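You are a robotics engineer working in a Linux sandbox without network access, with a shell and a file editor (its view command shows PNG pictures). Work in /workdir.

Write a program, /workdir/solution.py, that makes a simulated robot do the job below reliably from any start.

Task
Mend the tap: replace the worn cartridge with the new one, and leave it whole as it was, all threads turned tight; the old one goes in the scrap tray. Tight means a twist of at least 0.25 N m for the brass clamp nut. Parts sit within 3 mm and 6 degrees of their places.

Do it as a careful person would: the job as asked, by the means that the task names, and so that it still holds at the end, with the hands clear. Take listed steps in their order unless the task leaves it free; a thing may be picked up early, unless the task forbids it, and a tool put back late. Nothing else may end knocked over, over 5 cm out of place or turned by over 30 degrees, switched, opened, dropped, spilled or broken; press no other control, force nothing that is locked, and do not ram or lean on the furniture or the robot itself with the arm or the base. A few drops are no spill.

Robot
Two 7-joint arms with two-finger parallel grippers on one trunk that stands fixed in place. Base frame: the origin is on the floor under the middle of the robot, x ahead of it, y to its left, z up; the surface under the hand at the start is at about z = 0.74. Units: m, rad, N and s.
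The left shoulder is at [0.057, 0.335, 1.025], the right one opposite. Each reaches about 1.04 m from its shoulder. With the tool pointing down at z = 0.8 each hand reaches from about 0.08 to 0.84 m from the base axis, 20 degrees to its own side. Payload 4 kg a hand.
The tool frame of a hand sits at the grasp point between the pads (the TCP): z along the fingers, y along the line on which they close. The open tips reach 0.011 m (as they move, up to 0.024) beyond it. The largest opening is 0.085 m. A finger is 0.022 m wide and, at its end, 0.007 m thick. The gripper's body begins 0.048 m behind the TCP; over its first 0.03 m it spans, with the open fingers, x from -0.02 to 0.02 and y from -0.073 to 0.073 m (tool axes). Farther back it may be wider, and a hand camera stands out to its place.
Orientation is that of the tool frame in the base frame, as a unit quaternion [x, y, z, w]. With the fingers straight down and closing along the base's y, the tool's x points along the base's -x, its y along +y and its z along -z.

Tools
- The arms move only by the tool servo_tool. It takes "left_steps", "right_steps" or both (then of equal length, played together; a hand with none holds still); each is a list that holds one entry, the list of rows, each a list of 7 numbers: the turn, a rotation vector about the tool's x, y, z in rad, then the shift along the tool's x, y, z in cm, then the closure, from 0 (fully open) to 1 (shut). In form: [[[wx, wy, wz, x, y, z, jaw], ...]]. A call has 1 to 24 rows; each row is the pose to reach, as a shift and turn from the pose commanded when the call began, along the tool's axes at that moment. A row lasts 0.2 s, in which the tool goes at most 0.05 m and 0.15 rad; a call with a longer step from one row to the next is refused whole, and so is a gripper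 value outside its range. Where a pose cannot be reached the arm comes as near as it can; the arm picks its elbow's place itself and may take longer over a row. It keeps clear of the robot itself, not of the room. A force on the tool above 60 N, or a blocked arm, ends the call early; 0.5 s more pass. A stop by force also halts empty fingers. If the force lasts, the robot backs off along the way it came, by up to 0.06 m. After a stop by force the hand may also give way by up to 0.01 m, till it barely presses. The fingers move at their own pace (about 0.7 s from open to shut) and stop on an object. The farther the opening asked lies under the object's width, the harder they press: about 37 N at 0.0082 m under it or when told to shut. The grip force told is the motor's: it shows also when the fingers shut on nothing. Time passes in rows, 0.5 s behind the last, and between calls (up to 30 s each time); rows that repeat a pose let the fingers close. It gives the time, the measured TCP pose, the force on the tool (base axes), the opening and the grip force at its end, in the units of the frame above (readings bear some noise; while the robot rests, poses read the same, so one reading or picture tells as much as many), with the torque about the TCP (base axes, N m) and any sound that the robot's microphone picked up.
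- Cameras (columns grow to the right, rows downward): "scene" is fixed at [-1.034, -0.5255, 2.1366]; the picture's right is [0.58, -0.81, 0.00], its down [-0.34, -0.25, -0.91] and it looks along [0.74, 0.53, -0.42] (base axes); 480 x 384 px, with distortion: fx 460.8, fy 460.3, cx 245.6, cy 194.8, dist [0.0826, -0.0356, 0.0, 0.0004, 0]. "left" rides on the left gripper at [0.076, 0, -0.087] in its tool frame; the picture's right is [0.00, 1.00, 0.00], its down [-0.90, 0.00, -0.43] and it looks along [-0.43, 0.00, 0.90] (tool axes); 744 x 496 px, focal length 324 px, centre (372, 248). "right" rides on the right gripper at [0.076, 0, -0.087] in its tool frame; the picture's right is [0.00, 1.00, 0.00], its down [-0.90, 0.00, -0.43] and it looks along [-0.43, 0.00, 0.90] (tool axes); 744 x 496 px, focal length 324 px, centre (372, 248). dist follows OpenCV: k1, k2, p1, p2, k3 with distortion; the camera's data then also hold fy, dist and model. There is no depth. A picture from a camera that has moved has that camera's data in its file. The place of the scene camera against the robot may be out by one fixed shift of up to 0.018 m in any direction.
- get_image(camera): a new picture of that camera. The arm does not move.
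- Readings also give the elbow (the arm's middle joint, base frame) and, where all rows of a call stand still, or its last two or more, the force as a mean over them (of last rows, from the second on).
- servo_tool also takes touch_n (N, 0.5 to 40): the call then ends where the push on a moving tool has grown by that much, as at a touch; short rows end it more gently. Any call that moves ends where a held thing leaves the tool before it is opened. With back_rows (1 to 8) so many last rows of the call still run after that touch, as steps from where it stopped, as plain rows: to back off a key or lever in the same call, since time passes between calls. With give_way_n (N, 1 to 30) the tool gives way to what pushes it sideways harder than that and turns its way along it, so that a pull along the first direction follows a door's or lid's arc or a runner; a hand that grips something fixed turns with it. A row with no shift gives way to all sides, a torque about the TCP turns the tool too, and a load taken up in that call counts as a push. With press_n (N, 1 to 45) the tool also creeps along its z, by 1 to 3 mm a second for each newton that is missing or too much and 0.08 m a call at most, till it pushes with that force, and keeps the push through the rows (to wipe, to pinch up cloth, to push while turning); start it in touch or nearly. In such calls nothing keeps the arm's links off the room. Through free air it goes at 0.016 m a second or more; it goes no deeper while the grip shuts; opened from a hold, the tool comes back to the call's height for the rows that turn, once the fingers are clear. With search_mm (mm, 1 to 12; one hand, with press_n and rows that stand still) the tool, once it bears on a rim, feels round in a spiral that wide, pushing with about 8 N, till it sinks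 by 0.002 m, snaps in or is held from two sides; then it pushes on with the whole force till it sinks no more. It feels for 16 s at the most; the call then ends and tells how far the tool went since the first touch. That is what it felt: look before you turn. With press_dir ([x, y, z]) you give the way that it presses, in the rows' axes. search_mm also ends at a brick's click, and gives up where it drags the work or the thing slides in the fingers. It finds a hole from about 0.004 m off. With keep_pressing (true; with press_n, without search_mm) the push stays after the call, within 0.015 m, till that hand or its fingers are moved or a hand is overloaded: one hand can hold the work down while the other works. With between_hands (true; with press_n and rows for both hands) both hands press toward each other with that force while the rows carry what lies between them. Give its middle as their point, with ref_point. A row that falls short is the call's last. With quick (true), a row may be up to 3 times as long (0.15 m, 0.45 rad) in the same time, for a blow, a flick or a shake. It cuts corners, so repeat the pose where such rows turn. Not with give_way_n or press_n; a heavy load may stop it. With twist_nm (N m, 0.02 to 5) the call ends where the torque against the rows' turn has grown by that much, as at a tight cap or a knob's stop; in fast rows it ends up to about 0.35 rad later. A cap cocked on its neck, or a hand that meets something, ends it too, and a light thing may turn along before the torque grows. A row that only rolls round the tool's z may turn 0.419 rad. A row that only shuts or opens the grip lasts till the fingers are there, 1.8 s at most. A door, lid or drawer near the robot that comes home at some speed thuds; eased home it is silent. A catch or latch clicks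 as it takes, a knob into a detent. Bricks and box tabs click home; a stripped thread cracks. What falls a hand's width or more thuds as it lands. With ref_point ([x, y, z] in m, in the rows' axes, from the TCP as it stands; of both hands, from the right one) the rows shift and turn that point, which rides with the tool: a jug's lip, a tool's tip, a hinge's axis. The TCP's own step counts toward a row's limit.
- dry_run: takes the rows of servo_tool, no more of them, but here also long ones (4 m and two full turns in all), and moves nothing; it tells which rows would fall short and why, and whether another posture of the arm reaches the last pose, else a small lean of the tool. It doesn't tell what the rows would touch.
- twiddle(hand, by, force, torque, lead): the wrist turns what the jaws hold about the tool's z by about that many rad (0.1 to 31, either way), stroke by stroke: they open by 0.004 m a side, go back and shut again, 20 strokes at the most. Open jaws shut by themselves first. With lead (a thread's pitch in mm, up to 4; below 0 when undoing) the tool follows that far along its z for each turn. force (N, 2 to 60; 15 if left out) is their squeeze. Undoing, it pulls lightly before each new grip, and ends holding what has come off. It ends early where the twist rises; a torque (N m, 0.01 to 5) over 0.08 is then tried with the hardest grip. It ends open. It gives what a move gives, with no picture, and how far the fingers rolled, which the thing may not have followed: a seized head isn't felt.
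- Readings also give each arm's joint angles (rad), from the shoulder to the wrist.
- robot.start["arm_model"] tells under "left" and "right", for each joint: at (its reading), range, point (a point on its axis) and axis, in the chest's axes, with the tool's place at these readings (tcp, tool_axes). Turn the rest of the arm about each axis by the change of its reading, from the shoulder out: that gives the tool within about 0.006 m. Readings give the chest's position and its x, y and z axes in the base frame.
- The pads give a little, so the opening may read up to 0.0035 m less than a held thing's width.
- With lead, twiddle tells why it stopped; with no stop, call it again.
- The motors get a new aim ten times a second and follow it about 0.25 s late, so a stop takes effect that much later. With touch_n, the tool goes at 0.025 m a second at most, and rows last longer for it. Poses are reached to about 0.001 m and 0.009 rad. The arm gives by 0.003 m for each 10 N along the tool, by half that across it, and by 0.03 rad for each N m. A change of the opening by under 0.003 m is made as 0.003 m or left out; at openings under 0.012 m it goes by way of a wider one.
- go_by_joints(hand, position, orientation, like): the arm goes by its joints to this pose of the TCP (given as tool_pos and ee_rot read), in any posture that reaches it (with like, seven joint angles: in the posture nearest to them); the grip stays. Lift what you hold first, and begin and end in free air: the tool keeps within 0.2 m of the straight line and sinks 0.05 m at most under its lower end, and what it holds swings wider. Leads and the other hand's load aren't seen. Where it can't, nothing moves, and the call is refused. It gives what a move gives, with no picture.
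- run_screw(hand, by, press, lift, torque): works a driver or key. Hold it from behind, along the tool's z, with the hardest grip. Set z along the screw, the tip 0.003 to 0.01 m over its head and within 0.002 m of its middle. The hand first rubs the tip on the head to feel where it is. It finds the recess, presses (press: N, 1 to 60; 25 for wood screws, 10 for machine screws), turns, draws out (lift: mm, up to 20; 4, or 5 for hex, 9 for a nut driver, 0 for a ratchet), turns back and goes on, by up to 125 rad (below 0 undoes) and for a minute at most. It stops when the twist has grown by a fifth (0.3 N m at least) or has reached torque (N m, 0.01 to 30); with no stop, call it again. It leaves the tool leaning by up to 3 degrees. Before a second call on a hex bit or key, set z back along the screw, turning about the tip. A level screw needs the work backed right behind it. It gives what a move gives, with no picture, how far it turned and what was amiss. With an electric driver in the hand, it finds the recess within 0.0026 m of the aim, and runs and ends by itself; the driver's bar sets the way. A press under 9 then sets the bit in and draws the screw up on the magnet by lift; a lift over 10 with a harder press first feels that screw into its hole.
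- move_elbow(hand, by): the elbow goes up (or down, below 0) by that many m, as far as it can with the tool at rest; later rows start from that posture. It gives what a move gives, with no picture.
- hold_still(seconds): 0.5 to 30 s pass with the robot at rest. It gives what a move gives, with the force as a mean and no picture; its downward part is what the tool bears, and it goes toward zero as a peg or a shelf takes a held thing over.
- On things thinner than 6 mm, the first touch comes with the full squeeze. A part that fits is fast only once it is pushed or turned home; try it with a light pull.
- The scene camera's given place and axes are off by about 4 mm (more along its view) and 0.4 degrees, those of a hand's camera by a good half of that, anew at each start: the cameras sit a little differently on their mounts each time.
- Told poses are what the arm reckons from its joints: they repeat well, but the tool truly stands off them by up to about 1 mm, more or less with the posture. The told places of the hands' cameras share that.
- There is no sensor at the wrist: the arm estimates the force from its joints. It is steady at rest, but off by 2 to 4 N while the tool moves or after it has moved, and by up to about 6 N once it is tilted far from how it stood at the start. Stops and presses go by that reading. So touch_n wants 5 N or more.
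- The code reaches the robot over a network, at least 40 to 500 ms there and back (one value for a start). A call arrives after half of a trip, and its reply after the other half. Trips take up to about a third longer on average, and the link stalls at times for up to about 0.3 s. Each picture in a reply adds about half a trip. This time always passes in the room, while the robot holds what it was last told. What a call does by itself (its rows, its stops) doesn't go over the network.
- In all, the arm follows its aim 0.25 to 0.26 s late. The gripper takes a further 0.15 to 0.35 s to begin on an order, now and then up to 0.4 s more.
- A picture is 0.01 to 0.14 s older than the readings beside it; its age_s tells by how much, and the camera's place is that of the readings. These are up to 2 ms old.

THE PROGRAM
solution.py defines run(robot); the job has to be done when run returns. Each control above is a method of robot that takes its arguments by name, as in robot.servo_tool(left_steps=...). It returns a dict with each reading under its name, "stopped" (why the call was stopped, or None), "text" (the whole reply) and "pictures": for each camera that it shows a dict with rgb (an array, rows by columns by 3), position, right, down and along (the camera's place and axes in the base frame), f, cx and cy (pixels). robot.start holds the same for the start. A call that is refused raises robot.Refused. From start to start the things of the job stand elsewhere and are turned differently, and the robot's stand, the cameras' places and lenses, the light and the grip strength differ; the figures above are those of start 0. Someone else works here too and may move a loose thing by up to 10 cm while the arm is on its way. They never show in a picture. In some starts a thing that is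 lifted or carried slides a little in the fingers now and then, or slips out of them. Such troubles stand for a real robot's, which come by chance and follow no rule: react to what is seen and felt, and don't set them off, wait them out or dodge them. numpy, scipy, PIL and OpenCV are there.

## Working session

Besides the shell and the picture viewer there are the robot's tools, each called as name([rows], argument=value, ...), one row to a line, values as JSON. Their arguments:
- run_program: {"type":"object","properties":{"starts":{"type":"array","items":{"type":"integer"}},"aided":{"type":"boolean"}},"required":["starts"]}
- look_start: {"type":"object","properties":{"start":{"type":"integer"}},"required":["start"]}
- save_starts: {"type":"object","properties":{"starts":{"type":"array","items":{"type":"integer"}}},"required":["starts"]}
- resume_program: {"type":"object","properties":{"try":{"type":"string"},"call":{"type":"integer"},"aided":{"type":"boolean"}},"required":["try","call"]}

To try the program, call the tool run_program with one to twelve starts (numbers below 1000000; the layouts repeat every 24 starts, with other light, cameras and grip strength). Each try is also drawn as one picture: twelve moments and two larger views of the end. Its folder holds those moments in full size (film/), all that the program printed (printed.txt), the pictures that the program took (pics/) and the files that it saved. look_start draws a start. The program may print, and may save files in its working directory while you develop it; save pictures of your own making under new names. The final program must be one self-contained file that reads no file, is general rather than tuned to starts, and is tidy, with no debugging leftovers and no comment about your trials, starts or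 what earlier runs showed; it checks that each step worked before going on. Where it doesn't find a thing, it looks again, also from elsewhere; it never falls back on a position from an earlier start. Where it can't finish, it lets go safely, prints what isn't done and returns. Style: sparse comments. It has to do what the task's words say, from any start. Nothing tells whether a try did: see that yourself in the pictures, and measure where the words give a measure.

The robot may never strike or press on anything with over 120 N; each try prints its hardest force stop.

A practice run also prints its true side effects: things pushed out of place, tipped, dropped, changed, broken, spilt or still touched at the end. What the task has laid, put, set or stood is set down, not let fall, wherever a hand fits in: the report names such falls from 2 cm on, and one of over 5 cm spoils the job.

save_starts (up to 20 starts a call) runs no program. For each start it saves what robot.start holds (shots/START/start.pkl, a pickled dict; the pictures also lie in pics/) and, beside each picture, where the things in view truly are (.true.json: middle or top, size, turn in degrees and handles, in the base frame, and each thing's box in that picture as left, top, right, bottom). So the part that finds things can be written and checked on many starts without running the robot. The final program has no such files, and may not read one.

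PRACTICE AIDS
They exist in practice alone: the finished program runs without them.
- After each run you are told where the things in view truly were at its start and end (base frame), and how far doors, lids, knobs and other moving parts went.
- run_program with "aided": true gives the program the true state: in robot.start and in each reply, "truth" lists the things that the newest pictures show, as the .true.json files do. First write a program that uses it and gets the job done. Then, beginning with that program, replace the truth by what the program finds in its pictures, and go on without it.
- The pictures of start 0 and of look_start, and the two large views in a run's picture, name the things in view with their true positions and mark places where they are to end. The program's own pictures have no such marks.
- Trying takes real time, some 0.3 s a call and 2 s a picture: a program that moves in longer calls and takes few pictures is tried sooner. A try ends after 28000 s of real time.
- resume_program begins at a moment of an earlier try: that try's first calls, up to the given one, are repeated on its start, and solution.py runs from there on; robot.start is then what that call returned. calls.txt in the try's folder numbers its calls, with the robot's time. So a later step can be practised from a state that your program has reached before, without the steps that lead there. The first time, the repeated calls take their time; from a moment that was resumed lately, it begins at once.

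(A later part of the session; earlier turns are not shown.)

run_program(starts=[100,101,102,103,104,105,106,107,108,109,110,111])

```text
start 100: the program ran to its end; ended at 572 s after 328 calls; force stops 0; side effects: none; picture: runs/050_start100/film.png
truly, at the start (base frame, m): new cartridge middle [0.55, -0.073, 0.777], turned 67.0 degrees; chrome shroud middle [0.645, 0.1, 0.87], turned -90.0 degrees; tap lever middle [0.606, 0.1, 0.908], turned -90.0 degrees; hot and cold button middle [0.645, 0.1, 0.92], turned -90.0 degrees; scrap tray top [0.727, -0.144, 0.744], turned -51.0 degrees
truly, at the end (base frame, m): chrome shroud middle [0.645, 0.1, 0.87], turned -89.0 degrees; tap lever middle [0.606, 0.1, 0.908], turned -90.0 degrees; hot and cold button middle [0.645, 0.1, 0.92], turned -90.0 degrees; worn cartridge middle [0.724, -0.144, 0.781], turned -104.0 degrees; scrap tray top [0.727, -0.144, 0.744], turned -51.0 degrees
The cartridge is replaced and the tap is whole.

start 101: the program ran to its end; ended at 640 s after 333 calls; force stops 0; side effects: none; picture: runs/050_start101/film.png
truly, at the start (base frame, m): new cartridge middle [0.615, 0.031, 0.777], turned 174.0 degrees; chrome shroud middle [0.645, 0.2, 0.87], turned -90.0 degrees; tap lever middle [0.606, 0.2, 0.908], turned -90.0 degrees; hot and cold button middle [0.645, 0.2, 0.92], turned -90.0 degrees; scrap tray top [0.723, -0.121, 0.744], turned -52.0 degrees; scrap tray middle [0.723, -0.121, 0.754], turned -52.0 degrees
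truly, at the end (base frame, m): chrome shroud middle [0.645, 0.2, 0.87], turned -90.0 degrees; tap lever middle [0.606, 0.2, 0.908], turned -91.0 degrees; hot and cold button middle [0.645, 0.2, 0.92], turned -91.0 degrees; worn cartridge middle [0.724, -0.122, 0.781], turned -112.0 degrees; scrap tray top [0.723, -0.121, 0.744], turned -52.0 degrees
Trying again: the ring is not where it was.
The cartridge is replaced and the tap is whole.

start 102: the program ran to its end; ended at 707 s after 340 calls; force stops 0; side effects: none; picture: runs/050_start102/film.png
truly, at the start (base frame, m): new cartridge middle [0.78, 0.204, 0.777], turned 133.0 degrees; chrome shroud middle [0.645, 0.25, 0.87], turned -90.0 degrees; tap lever middle [0.606, 0.25, 0.908], turned -90.0 degrees; hot and cold button middle [0.645, 0.25, 0.92], turned -90.0 degrees; scrap tray top [0.528, 0.077, 0.744], turned 116.0 degrees; scrap tray middle [0.528, 0.077, 0.754], turned 116.0 degrees
truly, at the end (base frame, m): chrome shroud middle [0.645, 0.25, 0.87], turned -89.0 degrees; tap lever middle [0.606, 0.25, 0.908], turned -90.0 degrees; hot and cold button middle [0.645, 0.25, 0.92], turned -90.0 degrees; worn cartridge middle [0.527, 0.079, 0.781], turned -110.0 degrees; scrap tray top [0.528, 0.077, 0.744], turned 116.0 degrees
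The cartridge is replaced and the tap is whole.

start 103: the program ran to its end; ended at 634 s after 324 calls; force stops 0; side effects: none; picture: runs/050_start103/film.png
truly, at the start (base frame, m): new cartridge middle [0.6, 0.126, 0.777], turned -129.0 degrees; chrome shroud middle [0.695, 0.25, 0.87], turned -90.0 degrees; tap lever middle [0.656, 0.25, 0.908], turned -90.0 degrees; hot and cold button middle [0.695, 0.25, 0.92], turned -90.0 degrees; scrap tray top [0.812, 0.022, 0.744], turned -56.0 degrees
truly, at the end (base frame, m): chrome shroud middle [0.695, 0.25, 0.87], turned -88.0 degrees; tap lever middle [0.656, 0.25, 0.908], turned -91.0 degrees; hot and cold button middle [0.695, 0.25, 0.92], turned -91.0 degrees; worn cartridge middle [0.811, 0.021, 0.781], turned -102.0 degrees; scrap tray top [0.812, 0.022, 0.744], turned -56.0 degrees
The cartridge is replaced and the tap is whole.

start 104: the program ran to its end; ended at 774 s after 385 calls; force stops 0; side effects: none; picture: runs/050_start104/film.png
truly, at the start (base frame, m): new cartridge middle [0.724, -0.058, 0.777], turned 179.0 degrees; chrome shroud middle [0.695, 0.1, 0.87], turned -90.0 degrees; tap lever middle [0.656, 0.1, 0.908], turned -90.0 degrees; hot and cold button middle [0.695, 0.1, 0.92], turned -90.0 degrees; scrap tray top [0.859, -0.137, 0.744], turned -125.0 degrees
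truly, at the end (base frame, m): chrome shroud middle [0.695, 0.1, 0.87], turned -91.0 degrees; tap lever middle [0.656, 0.1, 0.908], turned -90.0 degrees; hot and cold button middle [0.695, 0.1, 0.92], turned -90.0 degrees; worn cartridge middle [0.858, -0.133, 0.781], turned -133.0 degrees; scrap tray top [0.859, -0.137, 0.744], turned -125.0 degrees
Trying again: the fingers came down on something beside the ring.
Trying again: the lever left the fingers.
The cartridge is replaced and the tap is whole.

start 105: the program ran to its end; ended at 579 s after 328 calls; force stops 0; side effects: none; picture: runs/050_start105/film.png
truly, at the start (base frame, m): new cartridge middle [0.632, 0.002, 0.777], turned -37.0 degrees; chrome shroud middle [0.645, 0.15, 0.87], turned -90.0 degrees; tap lever middle [0.606, 0.15, 0.908], turned -90.0 degrees; hot and cold button middle [0.645, 0.15, 0.92], turned -90.0 degrees; scrap tray top [0.774, -0.014, 0.744], turned -43.0 degrees
truly, at the end (base frame, m): chrome shroud middle [0.645, 0.15, 0.87], turned -92.0 degrees; tap lever middle [0.606, 0.15, 0.908], turned -90.0 degrees; hot and cold button middle [0.645, 0.15, 0.92], turned -90.0 degrees; worn cartridge middle [0.773, -0.012, 0.781], turned -99.0 degrees; scrap tray top [0.774, -0.014, 0.744], turned -43.0 degrees
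The cartridge is replaced and the tap is whole.

start 106: the program ran to its end; ended at 689 s after 346 calls; force stops 0; side effects: none; picture: runs/050_start106/film.png
truly, at the start (base frame, m): new cartridge middle [0.583, -0.196, 0.777], turned -72.0 degrees; chrome shroud middle [0.645, 0.05, 0.87], turned -90.0 degrees; tap lever middle [0.606, 0.05, 0.908], turned -90.0 degrees; hot and cold button middle [0.645, 0.05, 0.92], turned -90.0 degrees; scrap tray top [0.783, -0.072, 0.744], turned 80.0 degrees
truly, at the end (base frame, m): chrome shroud middle [0.645, 0.05, 0.87], turned -90.0 degrees; tap lever middle [0.606, 0.05, 0.908], turned -89.0 degrees; hot and cold button middle [0.645, 0.05, 0.92], turned -89.0 degrees; worn cartridge middle [0.782, -0.071, 0.781], turned -92.0 degrees; scrap tray top [0.783, -0.072, 0.744], turned 80.0 degrees
The cartridge is replaced and the tap is whole.

start 107: the program ran to its end; ended at 660 s after 321 calls; force stops 0; side effects: none; picture: runs/050_start107/film.png
truly, at the start (base frame, m): new cartridge middle [0.457, -0.135, 0.777], turned -126.0 degrees; chrome shroud middle [0.555, -0.1, 0.87], turned 90.0 degrees; tap lever middle [0.594, -0.1, 0.908], turned 90.0 degrees; hot and cold button middle [0.555, -0.1, 0.92], turned 90.0 degrees; scrap tray top [0.65, 0.119, 0.744], turned 43.0 degrees; tap leaflet middle [0.412, -0.428, 0.873], turned 74.0 degrees; scrap tray middle [0.65, 0.119, 0.754], turned 43.0 degrees
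truly, at the end (base frame, m): new cartridge middle [0.555, -0.1, 0.87], turned -90.0 degrees; chrome shroud middle [0.555, -0.1, 0.87], turned 90.0 degrees; tap lever middle [0.594, -0.1, 0.908], turned 90.0 degrees; hot and cold button middle [0.555, -0.1, 0.92], turned 90.0 degrees; worn cartridge middle [0.65, 0.117, 0.781], turned 102.0 degrees; scrap tray top [0.65, 0.119, 0.744], turned 43.0 degrees; tap leaflet middle [0.412, -0.428, 0.873], turned 74.0 degrees
The cartridge is replaced and the tap is whole.

start 108: the program ran to its end; ended at 771 s after 340 calls; force stops 0; side effects: none; picture: runs/050_start108/film.png
truly, at the start (base frame, m): new cartridge middle [0.521, 0.185, 0.777], turned 129.0 degrees; chrome shroud middle [0.695, 0.15, 0.87], turned -90.0 degrees; tap lever middle [0.656, 0.15, 0.908], turned -90.0 degrees; hot and cold button middle [0.695, 0.15, 0.92], turned -90.0 degrees; scrap tray top [0.67, -0.069, 0.744], turned 168.0 degrees
truly, at the end (base frame, m): chrome shroud middle [0.695, 0.15, 0.87], turned -91.0 degrees; tap lever middle [0.656, 0.15, 0.908], turned -91.0 degrees; hot and cold button middle [0.695, 0.15, 0.92], turned -91.0 degrees; worn cartridge middle [0.673, -0.071, 0.781], turned -107.0 degrees; scrap tray top [0.67, -0.069, 0.744], turned 168.0 degrees
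The cartridge is replaced and the tap is whole.

start 109: the program ran to its end; ended at 581 s after 322 calls; force stops 0; side effects: none; picture: runs/050_start109/film.png
truly, at the start (base frame, m): new cartridge middle [0.461, -0.069, 0.777], turned 91.0 degrees; chrome shroud middle [0.555, -0.1, 0.87], turned 90.0 degrees; tap lever middle [0.594, -0.1, 0.908], turned 90.0 degrees; hot and cold button middle [0.555, -0.1, 0.92], turned 90.0 degrees; scrap tray top [0.511, 0.11, 0.744], turned -49.0 degrees; tap leaflet middle [0.325, -0.278, 0.873], turned 90.0 degrees; scrap tray middle [0.511, 0.11, 0.754], turned -49.0 degrees
truly, at the end (base frame, m): new cartridge middle [0.555, -0.099, 0.87], turned 89.0 degrees; chrome shroud middle [0.555, -0.1, 0.87], turned 89.0 degrees; tap lever middle [0.594, -0.101, 0.908], turned 88.0 degrees; hot and cold button middle [0.555, -0.1, 0.92], turned 88.0 degrees; worn cartridge middle [0.512, 0.114, 0.781], turned 106.0 degrees; scrap tray top [0.511, 0.11, 0.744], turned -49.0 degrees; tap leaflet middle [0.325, -0.278, 0.873], turned 90.0 degrees
The cartridge is replaced and the tap is whole.

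start 110: the program ran to its end; ended at 737 s after 338 calls; force stops 0; side effects: none; picture: runs/050_start110/film.png
truly, at the start (base frame, m): new cartridge middle [0.558, -0.057, 0.777], turned 154.0 degrees; chrome shroud middle [0.695, 0.1, 0.87], turned -90.0 degrees; tap lever middle [0.656, 0.1, 0.908], turned -90.0 degrees; hot and cold button middle [0.695, 0.1, 0.92], turned -90.0 degrees; scrap tray top [0.604, -0.217, 0.744], turned -82.0 degrees
truly, at the end (base frame, m): chrome shroud middle [0.695, 0.1, 0.87], turned -90.0 degrees; tap lever middle [0.656, 0.1, 0.908], turned -91.0 degrees; hot and cold button middle [0.695, 0.1, 0.92], turned -91.0 degrees; worn cartridge middle [0.604, -0.216, 0.781], turned -116.0 degrees; scrap tray top [0.604, -0.217, 0.744], turned -82.0 degrees
The cartridge is replaced and the tap is whole.

start 111: the program ran to its end; ended at 684 s after 344 calls; force stops 0; side effects: none; picture: runs/050_start111/film.png
truly, at the start (base frame, m): new cartridge middle [0.82, 0.099, 0.777], turned -131.0 degrees; chrome shroud middle [0.695, 0.15, 0.87], turned -90.0 degrees; tap lever middle [0.656, 0.15, 0.908], turned -90.0 degrees; hot and cold button middle [0.695, 0.15, 0.92], turned -90.0 degrees; scrap tray top [0.615, -0.067, 0.744], turned -66.0 degrees; scrap tray middle [0.615, -0.067, 0.754], turned -66.0 degrees
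truly, at the end (base frame, m): chrome shroud middle [0.695, 0.15, 0.87], turned -111.0 degrees; tap lever middle [0.656, 0.15, 0.908], turned -91.0 degrees; hot and cold button middle [0.695, 0.15, 0.92], turned -91.0 degrees; worn cartridge middle [0.613, -0.067, 0.781], turned -111.0 degrees; scrap tray top [0.615, -0.067, 0.744], turned -66.0 degrees
Trying again: the shroud left the fingers.
The cartridge is replaced and the tap is whole.
```

View /workdir/runs/050_start104/film.png

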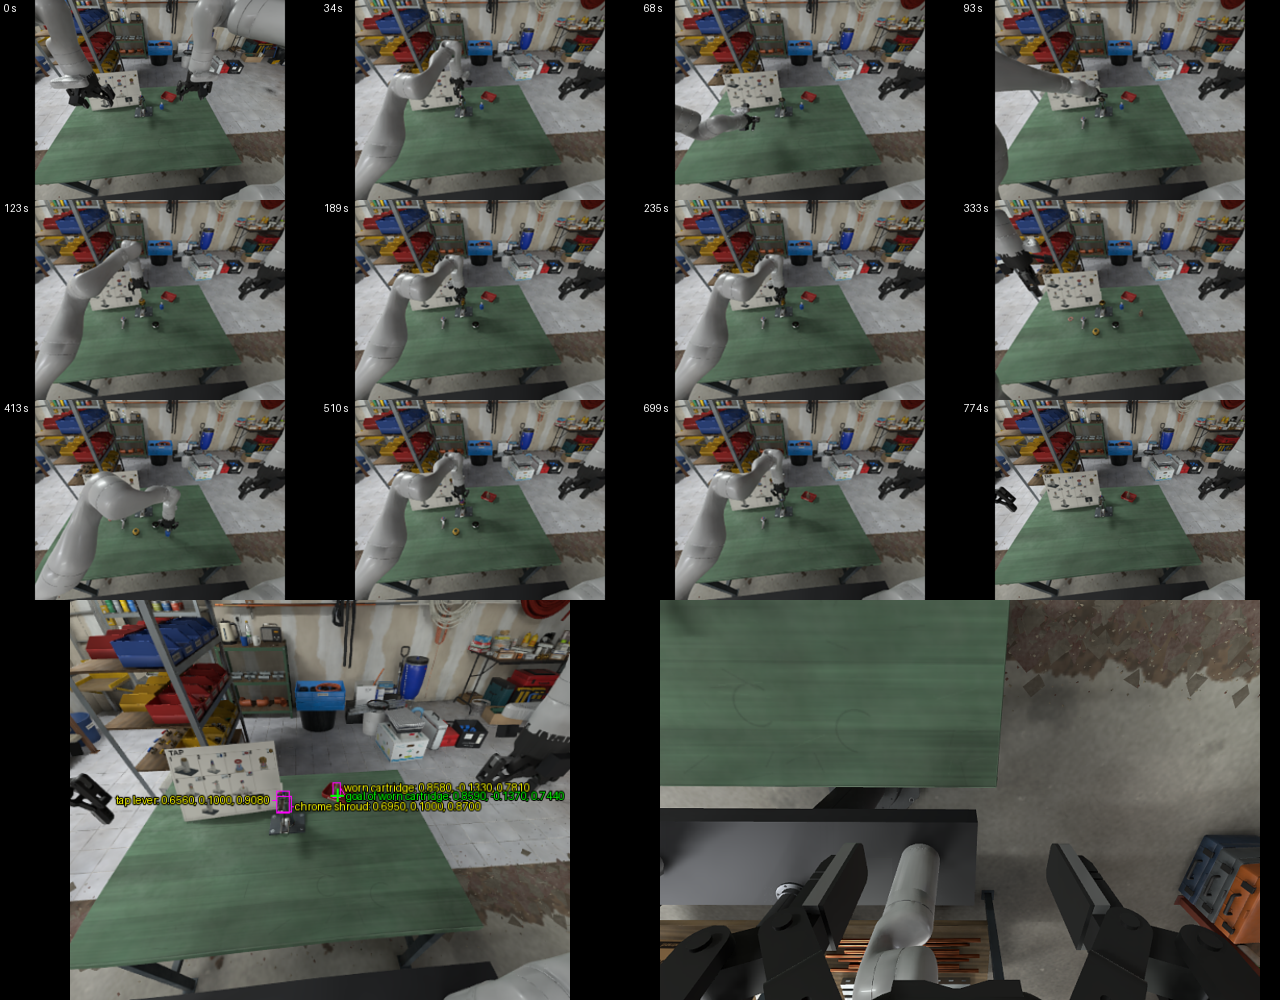

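```bash
cd /workdir && ls runs/050_start104 runs/050_start104/film; ls runs/050_start104/pics | wc -l; head -c 1500 runs/050_start104/calls.txt; echo; cat runs/050_start104/printed.txt
```

```text
runs/050_start104:
calls.txt
film
film.png
pics
printed.txt
solution.py

runs/050_start104/film:
00_0s.png
01_34s.png
02_68s.png
03_93s.png
04_123s.png
05_189s.png
06_235s.png
07_333s.png
08_413s.png
09_510s.png
10_699s.png
11_774s.png
70
1 1.2 s servo_tool
2 10.9 s go_by_joints
3 11.1 s get_image
4 12.4 s servo_tool
5 21.7 s go_by_joints
6 21.9 s get_image
7 27.4 s servo_tool
8 34.4 s servo_tool
9 34.6 s get_image
10 39.5 s servo_tool
11 41.3 s servo_tool
12 41.6 s get_image
13 44.6 s servo_tool
14 44.8 s get_image
15 46.0 s servo_tool
16 46.1 s get_image
17 50.4 s servo_tool
18 51.8 s servo_tool
19 54.1 s servo_tool
20 55.6 s servo_tool
21 60.9 s move_elbow
22 62.6 s servo_tool
23 65.5 s move_elbow
24 68.2 s servo_tool
25 68.4 s get_image
26 70.6 s servo_tool
27 74.4 s servo_tool
28 75.7 s servo_tool
29 77.0 s servo_tool
30 80.6 s servo_tool
31 82.2 s move_elbow
32 83.8 s servo_tool
33 85.4 s servo_tool
34 86.5 s servo_tool
35 88.0 s servo_tool
36 88.2 s get_image
37 91.2 s servo_tool
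38 92.6 s servo_tool
39 95.5 s servo_tool
40 97.1 s servo_tool
41 102.2 s move_elbow
42 104.9 s servo_tool
43 108.0 s move_elbow
44 110.6 s servo_tool
45 110.8 s get_image
46 112.9 s servo_tool
47 116.7 s servo_tool
48 118.1 s servo_tool
49 119.4 s servo_tool
50 123.0 s servo_tool
51 126.5 s servo_tool
52 141.1 s go_by_joints
53 144.1 s servo_tool
54 144.3 s get_image
55 148.4 s servo_tool
56 149.9 s servo_tool
57 152.9 s servo_tool
58 154.5 s servo_tool
59 159.3 s servo_tool
60 160.4 s servo_tool
61 161.7 s servo_tool
62 162.6 s servo_tool
63 165.9 s servo_tool
64 167.8 s move_elbow
65 169.3 s servo_tool
66 174.0 s servo_tool
67 174.9 s servo_tool
68 176.4 s servo_tool
69 177.3 s servo_tool
70 180.7 s servo_tool
71 182.6 s mov
Trying again: the fingers came down on something beside the ring.
Trying again: the lever left the fingers.
The cartridge is replaced and the tap is whole.
```

```bash
cd /workdir && cat mont.py && ls runs/050_start104/pics | tr '\n' ' ' && python - <<'EOF'
from PIL import Image, ImageDraw
import glob
W=Image.new('RGB',(4*372,3*330))
for k,s in enumerate(range(100,112)):
    f=sorted(glob.glob(f'runs/050_start{s}/pics/*.png'))[-1]
    im=Image.open(f).crop((186,60,558,390)); ImageDraw.Draw(im).text((4,4),f'{s} {f.split("/")[-1]}',fill='yellow')
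    W.paste(im,(k%4*372,k//4*330))
W.save('v/a.png')
EOF
```

```text
import sys,cv2,numpy as np
# usage: mont.py out cols scale x0,y0,x1,y1 files...
out,cols,sc,box=sys.argv[1],int(sys.argv[2]),float(sys.argv[3]),[int(v) for v in sys.argv[4].split(',')]
ims=[]
for f in sys.argv[5:]:
    i=cv2.imread(f)[box[1]:box[3],box[0]:box[2]]
    i=cv2.resize(i,None,fx=sc,fy=sc,interpolation=cv2.INTER_CUBIC if sc>1 else cv2.INTER_AREA)
    cv2.putText(i,'/'.join(f.split('/')[-2:])[:-4][-34:],(4,14),0,.45,(0,255,255),1); ims.append(i)
while len(ims)%cols: ims.append(np.zeros_like(ims[0]))
cv2.imwrite(out,np.vstack([np.hstack(ims[k:k+cols]) for k in range(0,len(ims),cols)]))
000_left.json 000_left.png 000_right.json 000_right.png 000_scene.json 000_scene.png 004_left.json 004_left.png 008_right.json 008_right.png 013_left.json 013_left.png 017_left.json 017_left.png 020_left.json 020_left.png 022_left.json 022_left.png 035_left.json 035_left.png 049_left.json 049_left.png 061_left.json 061_left.png 073_left.json 073_left.png 134_left.json 134_left.png 141_left.json 141_left.png 150_left.json 150_left.png 156_left.json 156_left.png 167_left.json 167_left.png 179_right.json 179_right.png 186_right.json 186_right.png 187_right.json 187_right.png 194_right.json 194_right.png 196_right.json 196_right.png 200_left.json 200_left.png 208_left.json 208_left.png 214_left.json 214_left.png 252_left.json 252_left.png 258_left.json 258_left.png 260_left.json 260_left.png 283_left.json 283_left.png 376_left.json 376_left.png 400_left.json 400_left.png 409_left.json 409_left.png 411_left.json 411_left.png 433_left.json 433_left.png 
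```

View /workdir/v/a.png

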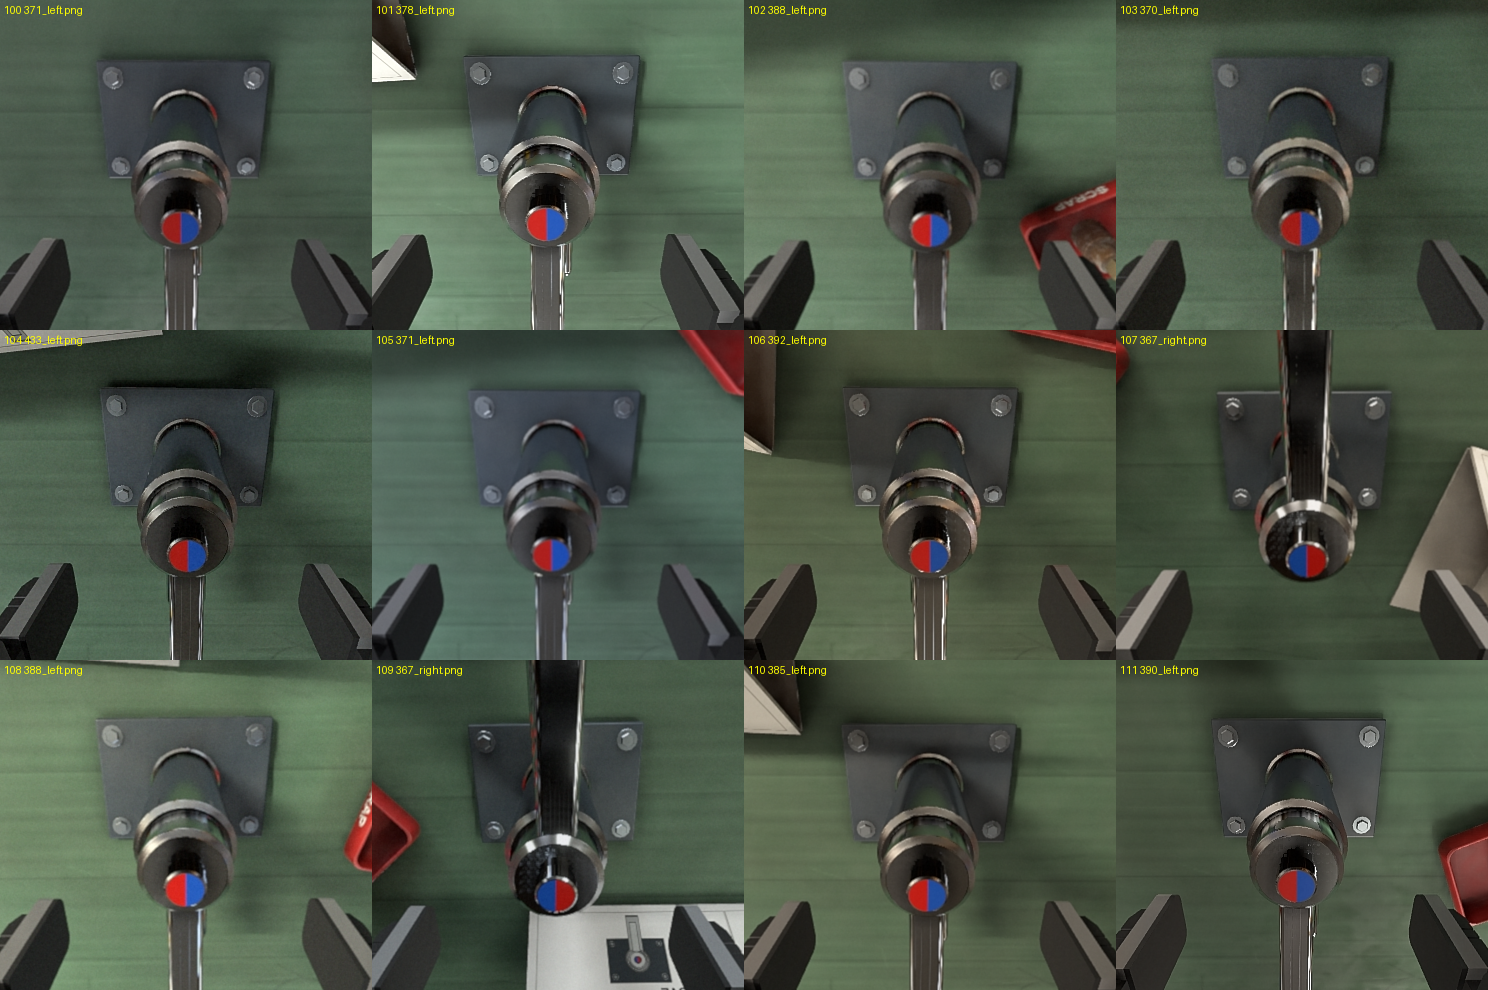

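```bash
cd /workdir && ls runs/050_start101/pics/*.png | xargs -n1 basename | tr '\n' ' '; echo; ls runs/050_start111/pics/*.png | xargs -n1 basename | tr '\n' ' '; p=runs/050_start104/pics; python mont.py v/a.png 3 0.75 0,0,744,496 $p/141_left.png $p/252_left.png $p/258_left.png $p/260_left.png $p/283_left.png $p/376_left.png $p/400_left.png $p/409_left.png $p/411_left.png
```

```text
000_left.png 000_right.png 000_scene.png 004_left.png 008_right.png 013_left.png 018_left.png 021_left.png 023_left.png 036_left.png 049_left.png 061_left.png 068_left.png 131_left.png 138_left.png 147_left.png 154_left.png 164_left.png 165_left.png 173_left.png 175_left.png 177_left.png 211_left.png 214_left.png 216_left.png 218_left.png 239_left.png 332_left.png 355_left.png 378_left.png 
000_left.png 000_right.png 000_scene.png 004_left.png 008_right.png 013_left.png 018_left.png 021_left.png 023_left.png 037_left.png 050_left.png 066_left.png 070_left.png 132_left.png 139_left.png 148_left.png 155_left.png 165_left.png 166_left.png 174_left.png 176_left.png 178_left.png 185_left.png 191_left.png 226_left.png 249_left.png 342_left.png 367_left.png 390_left.png 
```

View /workdir/v/a.png

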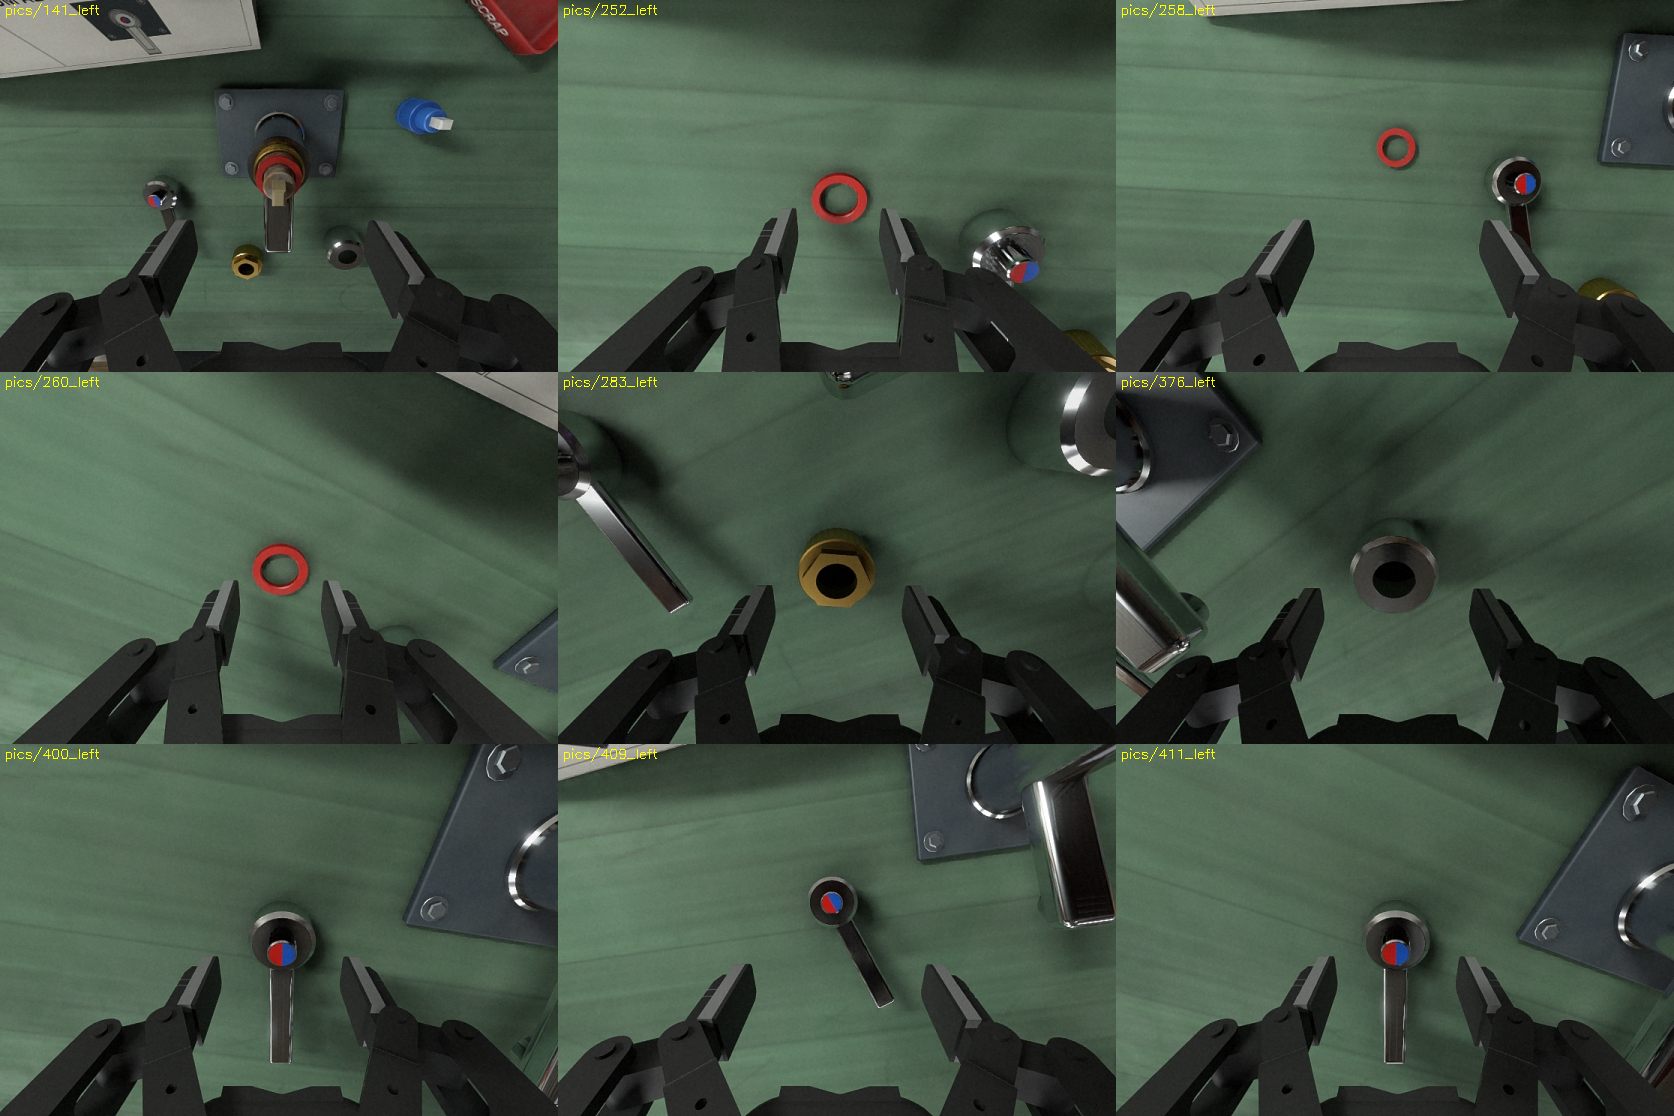

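run_program(starts=[112,113,114,115,116,117,118,119,120,121,122,123])

```text
start 112: the program ran to its end; ended at 653 s after 346 calls; force stops 0; side effects: none; picture: runs/051_start112/film.png
truly, at the start (base frame, m): new cartridge middle [0.513, -0.051, 0.777], turned 92.0 degrees; chrome shroud middle [0.645, 0.1, 0.87], turned -90.0 degrees; tap lever middle [0.606, 0.1, 0.908], turned -90.0 degrees; hot and cold button middle [0.645, 0.1, 0.92], turned -90.0 degrees; scrap tray top [0.552, -0.263, 0.744], turned -67.0 degrees
truly, at the end (base frame, m): chrome shroud middle [0.645, 0.1, 0.87], turned -96.0 degrees; tap lever middle [0.606, 0.099, 0.908], turned -89.0 degrees; hot and cold button middle [0.645, 0.1, 0.92], turned -89.0 degrees; worn cartridge middle [0.554, -0.262, 0.781], turned -119.0 degrees; scrap tray top [0.552, -0.263, 0.744], turned -67.0 degrees
Trying again: the shroud left the fingers.
The cartridge is replaced and the tap is whole.

start 113: the program ran to its end; ended at 673 s after 340 calls; force stops 0; side effects: none; picture: runs/051_start113/film.png
truly, at the start (base frame, m): new cartridge middle [0.525, 0.115, 0.777], turned -153.0 degrees; chrome shroud middle [0.645, 0.15, 0.87], turned -90.0 degrees; tap lever middle [0.606, 0.15, 0.908], turned -90.0 degrees; hot and cold button middle [0.645, 0.15, 0.92], turned -90.0 degrees; scrap tray top [0.577, -0.105, 0.744], turned -12.0 degrees; scrap tray middle [0.577, -0.105, 0.754], turned -12.0 degrees
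truly, at the end (base frame, m): chrome shroud middle [0.645, 0.15, 0.87], turned -91.0 degrees; tap lever middle [0.606, 0.151, 0.908], turned -91.0 degrees; hot and cold button middle [0.645, 0.15, 0.92], turned -91.0 degrees; worn cartridge middle [0.575, -0.104, 0.781], turned -115.0 degrees; scrap tray top [0.577, -0.105, 0.744], turned -12.0 degrees
The cartridge is replaced and the tap is whole.

start 114: the program ran to its end; ended at 683 s after 341 calls; force stops 0; side effects: none; picture: runs/051_start114/film.png
truly, at the start (base frame, m): new cartridge middle [0.736, -0.114, 0.777], turned -95.0 degrees; chrome shroud middle [0.645, 0.15, 0.87], turned -90.0 degrees; tap lever middle [0.606, 0.15, 0.908], turned -90.0 degrees; hot and cold button middle [0.645, 0.15, 0.92], turned -90.0 degrees; scrap tray top [0.525, -0.037, 0.744], turned 93.0 degrees; scrap tray middle [0.525, -0.037, 0.754], turned 93.0 degrees
truly, at the end (base frame, m): chrome shroud middle [0.645, 0.15, 0.87], turned -90.0 degrees; tap lever middle [0.606, 0.15, 0.908], turned -90.0 degrees; hot and cold button middle [0.645, 0.15, 0.92], turned -90.0 degrees; worn cartridge middle [0.525, -0.036, 0.781], turned -116.0 degrees; scrap tray top [0.525, -0.037, 0.744], turned 93.0 degrees
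The cartridge is replaced and the tap is whole.

start 115: the program ran to its end; ended at 609 s after 323 calls; force stops 0; side effects: none; picture: runs/051_start115/film.png
truly, at the start (base frame, m): new cartridge middle [0.438, -0.058, 0.777], turned -110.0 degrees; chrome shroud middle [0.555, -0.1, 0.87], turned 90.0 degrees; tap lever middle [0.594, -0.1, 0.908], turned 90.0 degrees; hot and cold button middle [0.555, -0.1, 0.92], turned 90.0 degrees; scrap tray top [0.647, 0.061, 0.744], turned 90.0 degrees; tap leaflet middle [0.349, -0.319, 0.873], turned 97.0 degrees
truly, at the end (base frame, m): chrome shroud middle [0.555, -0.1, 0.87], turned 90.0 degrees; tap lever middle [0.594, -0.1, 0.908], turned 89.0 degrees; hot and cold button middle [0.555, -0.1, 0.92], turned 89.0 degrees; worn cartridge middle [0.649, 0.062, 0.781], turned 98.0 degrees; scrap tray top [0.647, 0.061, 0.744], turned 90.0 degrees; tap leaflet middle [0.349, -0.319, 0.873], turned 97.0 degrees
The cartridge is replaced and the tap is whole.

start 116: the program ran to its end; ended at 595 s after 343 calls; force stops 0; side effects: none; picture: runs/051_start116/film.png
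truly, at the start (base frame, m): new cartridge middle [0.757, 0.209, 0.777], turned 3.0 degrees; chrome shroud middle [0.645, 0.25, 0.87], turned -90.0 degrees; tap lever middle [0.606, 0.25, 0.908], turned -90.0 degrees; hot and cold button middle [0.645, 0.25, 0.92], turned -90.0 degrees; scrap tray top [0.593, 0.038, 0.744], turned -65.0 degrees
truly, at the end (base frame, m): chrome shroud middle [0.645, 0.25, 0.87], turned -89.0 degrees; tap lever middle [0.606, 0.25, 0.908], turned -89.0 degrees; hot and cold button middle [0.645, 0.25, 0.92], turned -89.0 degrees; worn cartridge middle [0.595, 0.038, 0.781], turned -110.0 degrees; scrap tray top [0.593, 0.038, 0.744], turned -65.0 degrees
The cartridge is replaced and the tap is whole.

start 117: the program ran to its end; ended at 574 s after 325 calls; force stops 0; side effects: none; picture: runs/051_start117/film.png
truly, at the start (base frame, m): new cartridge middle [0.568, 0.17, 0.777], turned 177.0 degrees; chrome shroud middle [0.645, 0.1, 0.87], turned -90.0 degrees; tap lever middle [0.606, 0.1, 0.908], turned -90.0 degrees; hot and cold button middle [0.645, 0.1, 0.92], turned -90.0 degrees; scrap tray top [0.541, -0.092, 0.744], turned 174.0 degrees
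truly, at the end (base frame, m): chrome shroud middle [0.645, 0.1, 0.87], turned -89.0 degrees; tap lever middle [0.606, 0.1, 0.908], turned -91.0 degrees; hot and cold button middle [0.645, 0.1, 0.92], turned -91.0 degrees; worn cartridge middle [0.54, -0.092, 0.781], turned -113.0 degrees; scrap tray top [0.541, -0.092, 0.744], turned 174.0 degrees
The cartridge is replaced and the tap is whole.

start 118: the program ran to its end; ended at 607 s after 329 calls; force stops 0; side effects: none; picture: runs/051_start118/film.png
truly, at the start (base frame, m): new cartridge middle [0.665, 0.046, 0.777], turned 78.0 degrees; chrome shroud middle [0.645, 0.2, 0.87], turned -90.0 degrees; tap lever middle [0.606, 0.2, 0.908], turned -90.0 degrees; hot and cold button middle [0.645, 0.2, 0.92], turned -90.0 degrees; scrap tray top [0.622, -0.184, 0.744], turned -56.0 degrees; scrap tray middle [0.622, -0.184, 0.754], turned -56.0 degrees
truly, at the end (base frame, m): chrome shroud middle [0.645, 0.2, 0.87], turned -90.0 degrees; tap lever middle [0.606, 0.2, 0.908], turned -90.0 degrees; hot and cold button middle [0.645, 0.2, 0.92], turned -90.0 degrees; worn cartridge middle [0.619, -0.182, 0.781], turned -120.0 degrees
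The cartridge is replaced and the tap is whole.

start 119: the program ran to its end; ended at 779 s after 356 calls; force stops 0; side effects: none; picture: runs/051_start119/film.png
truly, at the start (base frame, m): new cartridge middle [0.584, -0.112, 0.777], turned -146.0 degrees; chrome shroud middle [0.645, 0.05, 0.87], turned -90.0 degrees; tap lever middle [0.606, 0.05, 0.908], turned -90.0 degrees; hot and cold button middle [0.645, 0.05, 0.92], turned -90.0 degrees; scrap tray top [0.788, -0.256, 0.744], turned -94.0 degrees
truly, at the end (base frame, m): chrome shroud middle [0.645, 0.05, 0.87], turned -89.0 degrees; tap lever middle [0.606, 0.05, 0.908], turned -90.0 degrees; hot and cold button middle [0.645, 0.05, 0.92], turned -90.0 degrees; worn cartridge middle [0.788, -0.254, 0.781], turned -111.0 degrees; scrap tray top [0.788, -0.256, 0.744], turned -94.0 degrees
Trying again: the ring is not where it was.
The cartridge is replaced and the tap is whole.

start 120: the program ran to its end; ended at 637 s after 340 calls; force stops 0; side effects: none; picture: runs/051_start120/film.png
truly, at the start (base frame, m): new cartridge middle [0.798, 0.062, 0.777], turned 96.0 degrees; chrome shroud middle [0.645, 0.15, 0.87], turned -90.0 degrees; tap lever middle [0.606, 0.15, 0.908], turned -90.0 degrees; hot and cold button middle [0.645, 0.15, 0.92], turned -90.0 degrees; scrap tray top [0.548, -0.07, 0.744], turned -124.0 degrees; scrap tray middle [0.548, -0.07, 0.754], turned -124.0 degrees
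truly, at the end (base frame, m): chrome shroud middle [0.645, 0.15, 0.87], turned -90.0 degrees; tap lever middle [0.606, 0.151, 0.908], turned -92.0 degrees; hot and cold button middle [0.645, 0.15, 0.92], turned -92.0 degrees; worn cartridge middle [0.546, -0.07, 0.781], turned -113.0 degrees; scrap tray top [0.548, -0.07, 0.744], turned -124.0 degrees
The cartridge is replaced and the tap is whole.

start 121: the program ran to its end; ended at 632 s after 330 calls; force stops 0; side effects: none; picture: runs/051_start121/film.png
truly, at the start (base frame, m): new cartridge middle [0.434, 0.189, 0.777], turned 77.0 degrees; chrome shroud middle [0.645, 0.2, 0.87], turned -90.0 degrees; tap lever middle [0.606, 0.2, 0.908], turned -90.0 degrees; hot and cold button middle [0.645, 0.2, 0.92], turned -90.0 degrees; scrap tray top [0.518, -0.04, 0.744], turned -171.0 degrees; scrap tray middle [0.518, -0.04, 0.754], turned -171.0 degrees
truly, at the end (base frame, m): chrome shroud middle [0.645, 0.2, 0.87], turned -90.0 degrees; tap lever middle [0.606, 0.2, 0.908], turned -90.0 degrees; hot and cold button middle [0.645, 0.2, 0.92], turned -90.0 degrees; worn cartridge middle [0.518, -0.041, 0.781], turned -117.0 degrees; scrap tray top [0.518, -0.04, 0.744], turned -171.0 degrees
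The cartridge is replaced and the tap is whole.

start 122: the program ran to its end; ended at 628 s after 334 calls; force stops 0; side effects: none; picture: runs/051_start122/film.png
truly, at the start (base frame, m): new cartridge middle [0.48, -0.125, 0.777], turned 8.0 degrees; chrome shroud middle [0.555, -0.1, 0.87], turned 90.0 degrees; tap lever middle [0.594, -0.1, 0.908], turned 90.0 degrees; hot and cold button middle [0.555, -0.1, 0.92], turned 90.0 degrees; scrap tray top [0.49, 0.088, 0.744], turned 122.0 degrees; tap leaflet middle [0.334, -0.265, 0.873], turned 91.0 degrees; scrap tray middle [0.49, 0.088, 0.754], turned 122.0 degrees
truly, at the end (base frame, m): new cartridge middle [0.555, -0.1, 0.87], turned 90.0 degrees; chrome shroud middle [0.555, -0.1, 0.87], turned 90.0 degrees; tap lever middle [0.594, -0.101, 0.908], turned 88.0 degrees; hot and cold button middle [0.555, -0.1, 0.92], turned 88.0 degrees; worn cartridge middle [0.492, 0.09, 0.781], turned 106.0 degrees; scrap tray top [0.49, 0.088, 0.744], turned 122.0 degrees; tap leaflet middle [0.334, -0.265, 0.873], turned 91.0 degrees
The cartridge is replaced and the tap is whole.

start 123: the program ran to its end; ended at 648 s after 338 calls; force stops 0; side effects: none; picture: runs/051_start123/film.png
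truly, at the start (base frame, m): new cartridge middle [0.608, 0.054, 0.777], turned -75.0 degrees; chrome shroud middle [0.695, 0.15, 0.87], turned -90.0 degrees; tap lever middle [0.656, 0.15, 0.908], turned -90.0 degrees; hot and cold button middle [0.695, 0.15, 0.92], turned -90.0 degrees; scrap tray top [0.494, 0.024, 0.744], turned 114.0 degrees; scrap tray middle [0.494, 0.024, 0.754], turned 114.0 degrees
truly, at the end (base frame, m): chrome shroud middle [0.695, 0.15, 0.87], turned -91.0 degrees; tap lever middle [0.656, 0.15, 0.908], turned -90.0 degrees; hot and cold button middle [0.695, 0.15, 0.92], turned -90.0 degrees; worn cartridge middle [0.493, 0.025, 0.781], turned -110.0 degrees; scrap tray top [0.494, 0.024, 0.744], turned 114.0 degrees
The cartridge is replaced and the tap is whole.
```

```bash
cd /workdir && cmp solution.py keep/solution_final_050.py && cmp solution.py runs/051_start123/solution.py && echo same && python - <<'EOF'
from PIL import Image, ImageDraw
import glob
W=Image.new('RGB',(6*250,2*260))
for k,s in enumerate(range(112,124)):
    f=sorted(glob.glob(f'runs/051_start{s}/pics/*.png'))[-1]
    im=Image.open(f).crop((247,100,497,360)); ImageDraw.Draw(im).text((4,4),f'{s}',fill='yellow')
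    W.paste(im,(k%6*250,k//6*260))
W.save('v/a.png')
EOF
ls runs | sed 's/_start.*//' | uniq -c | tr '\n' ' '; ls v | head -60 | tr '\n' ' '
```

```text
same
      1 003       1 004       1 005       1 006       1 007       1 008       1 009       1 010       1 011       1 012       1 013       1 014       1 015       1 016       1 017       1 018       1 019       1 020       1 021       1 022       1 023       1 024       1 025       1 026       1 027       3 028      12 029       1 030       4 031       2 032       1 033       1 034       2 035       1 036       1 037       8 038      10 039       1 040       1 041       1 042       1 043       8 044       8 045       4 046       4 047       4 048       8 049      12 050      12 051 a.png b.png scene.png sheet0.png sheet1.png sheet2.png 
```

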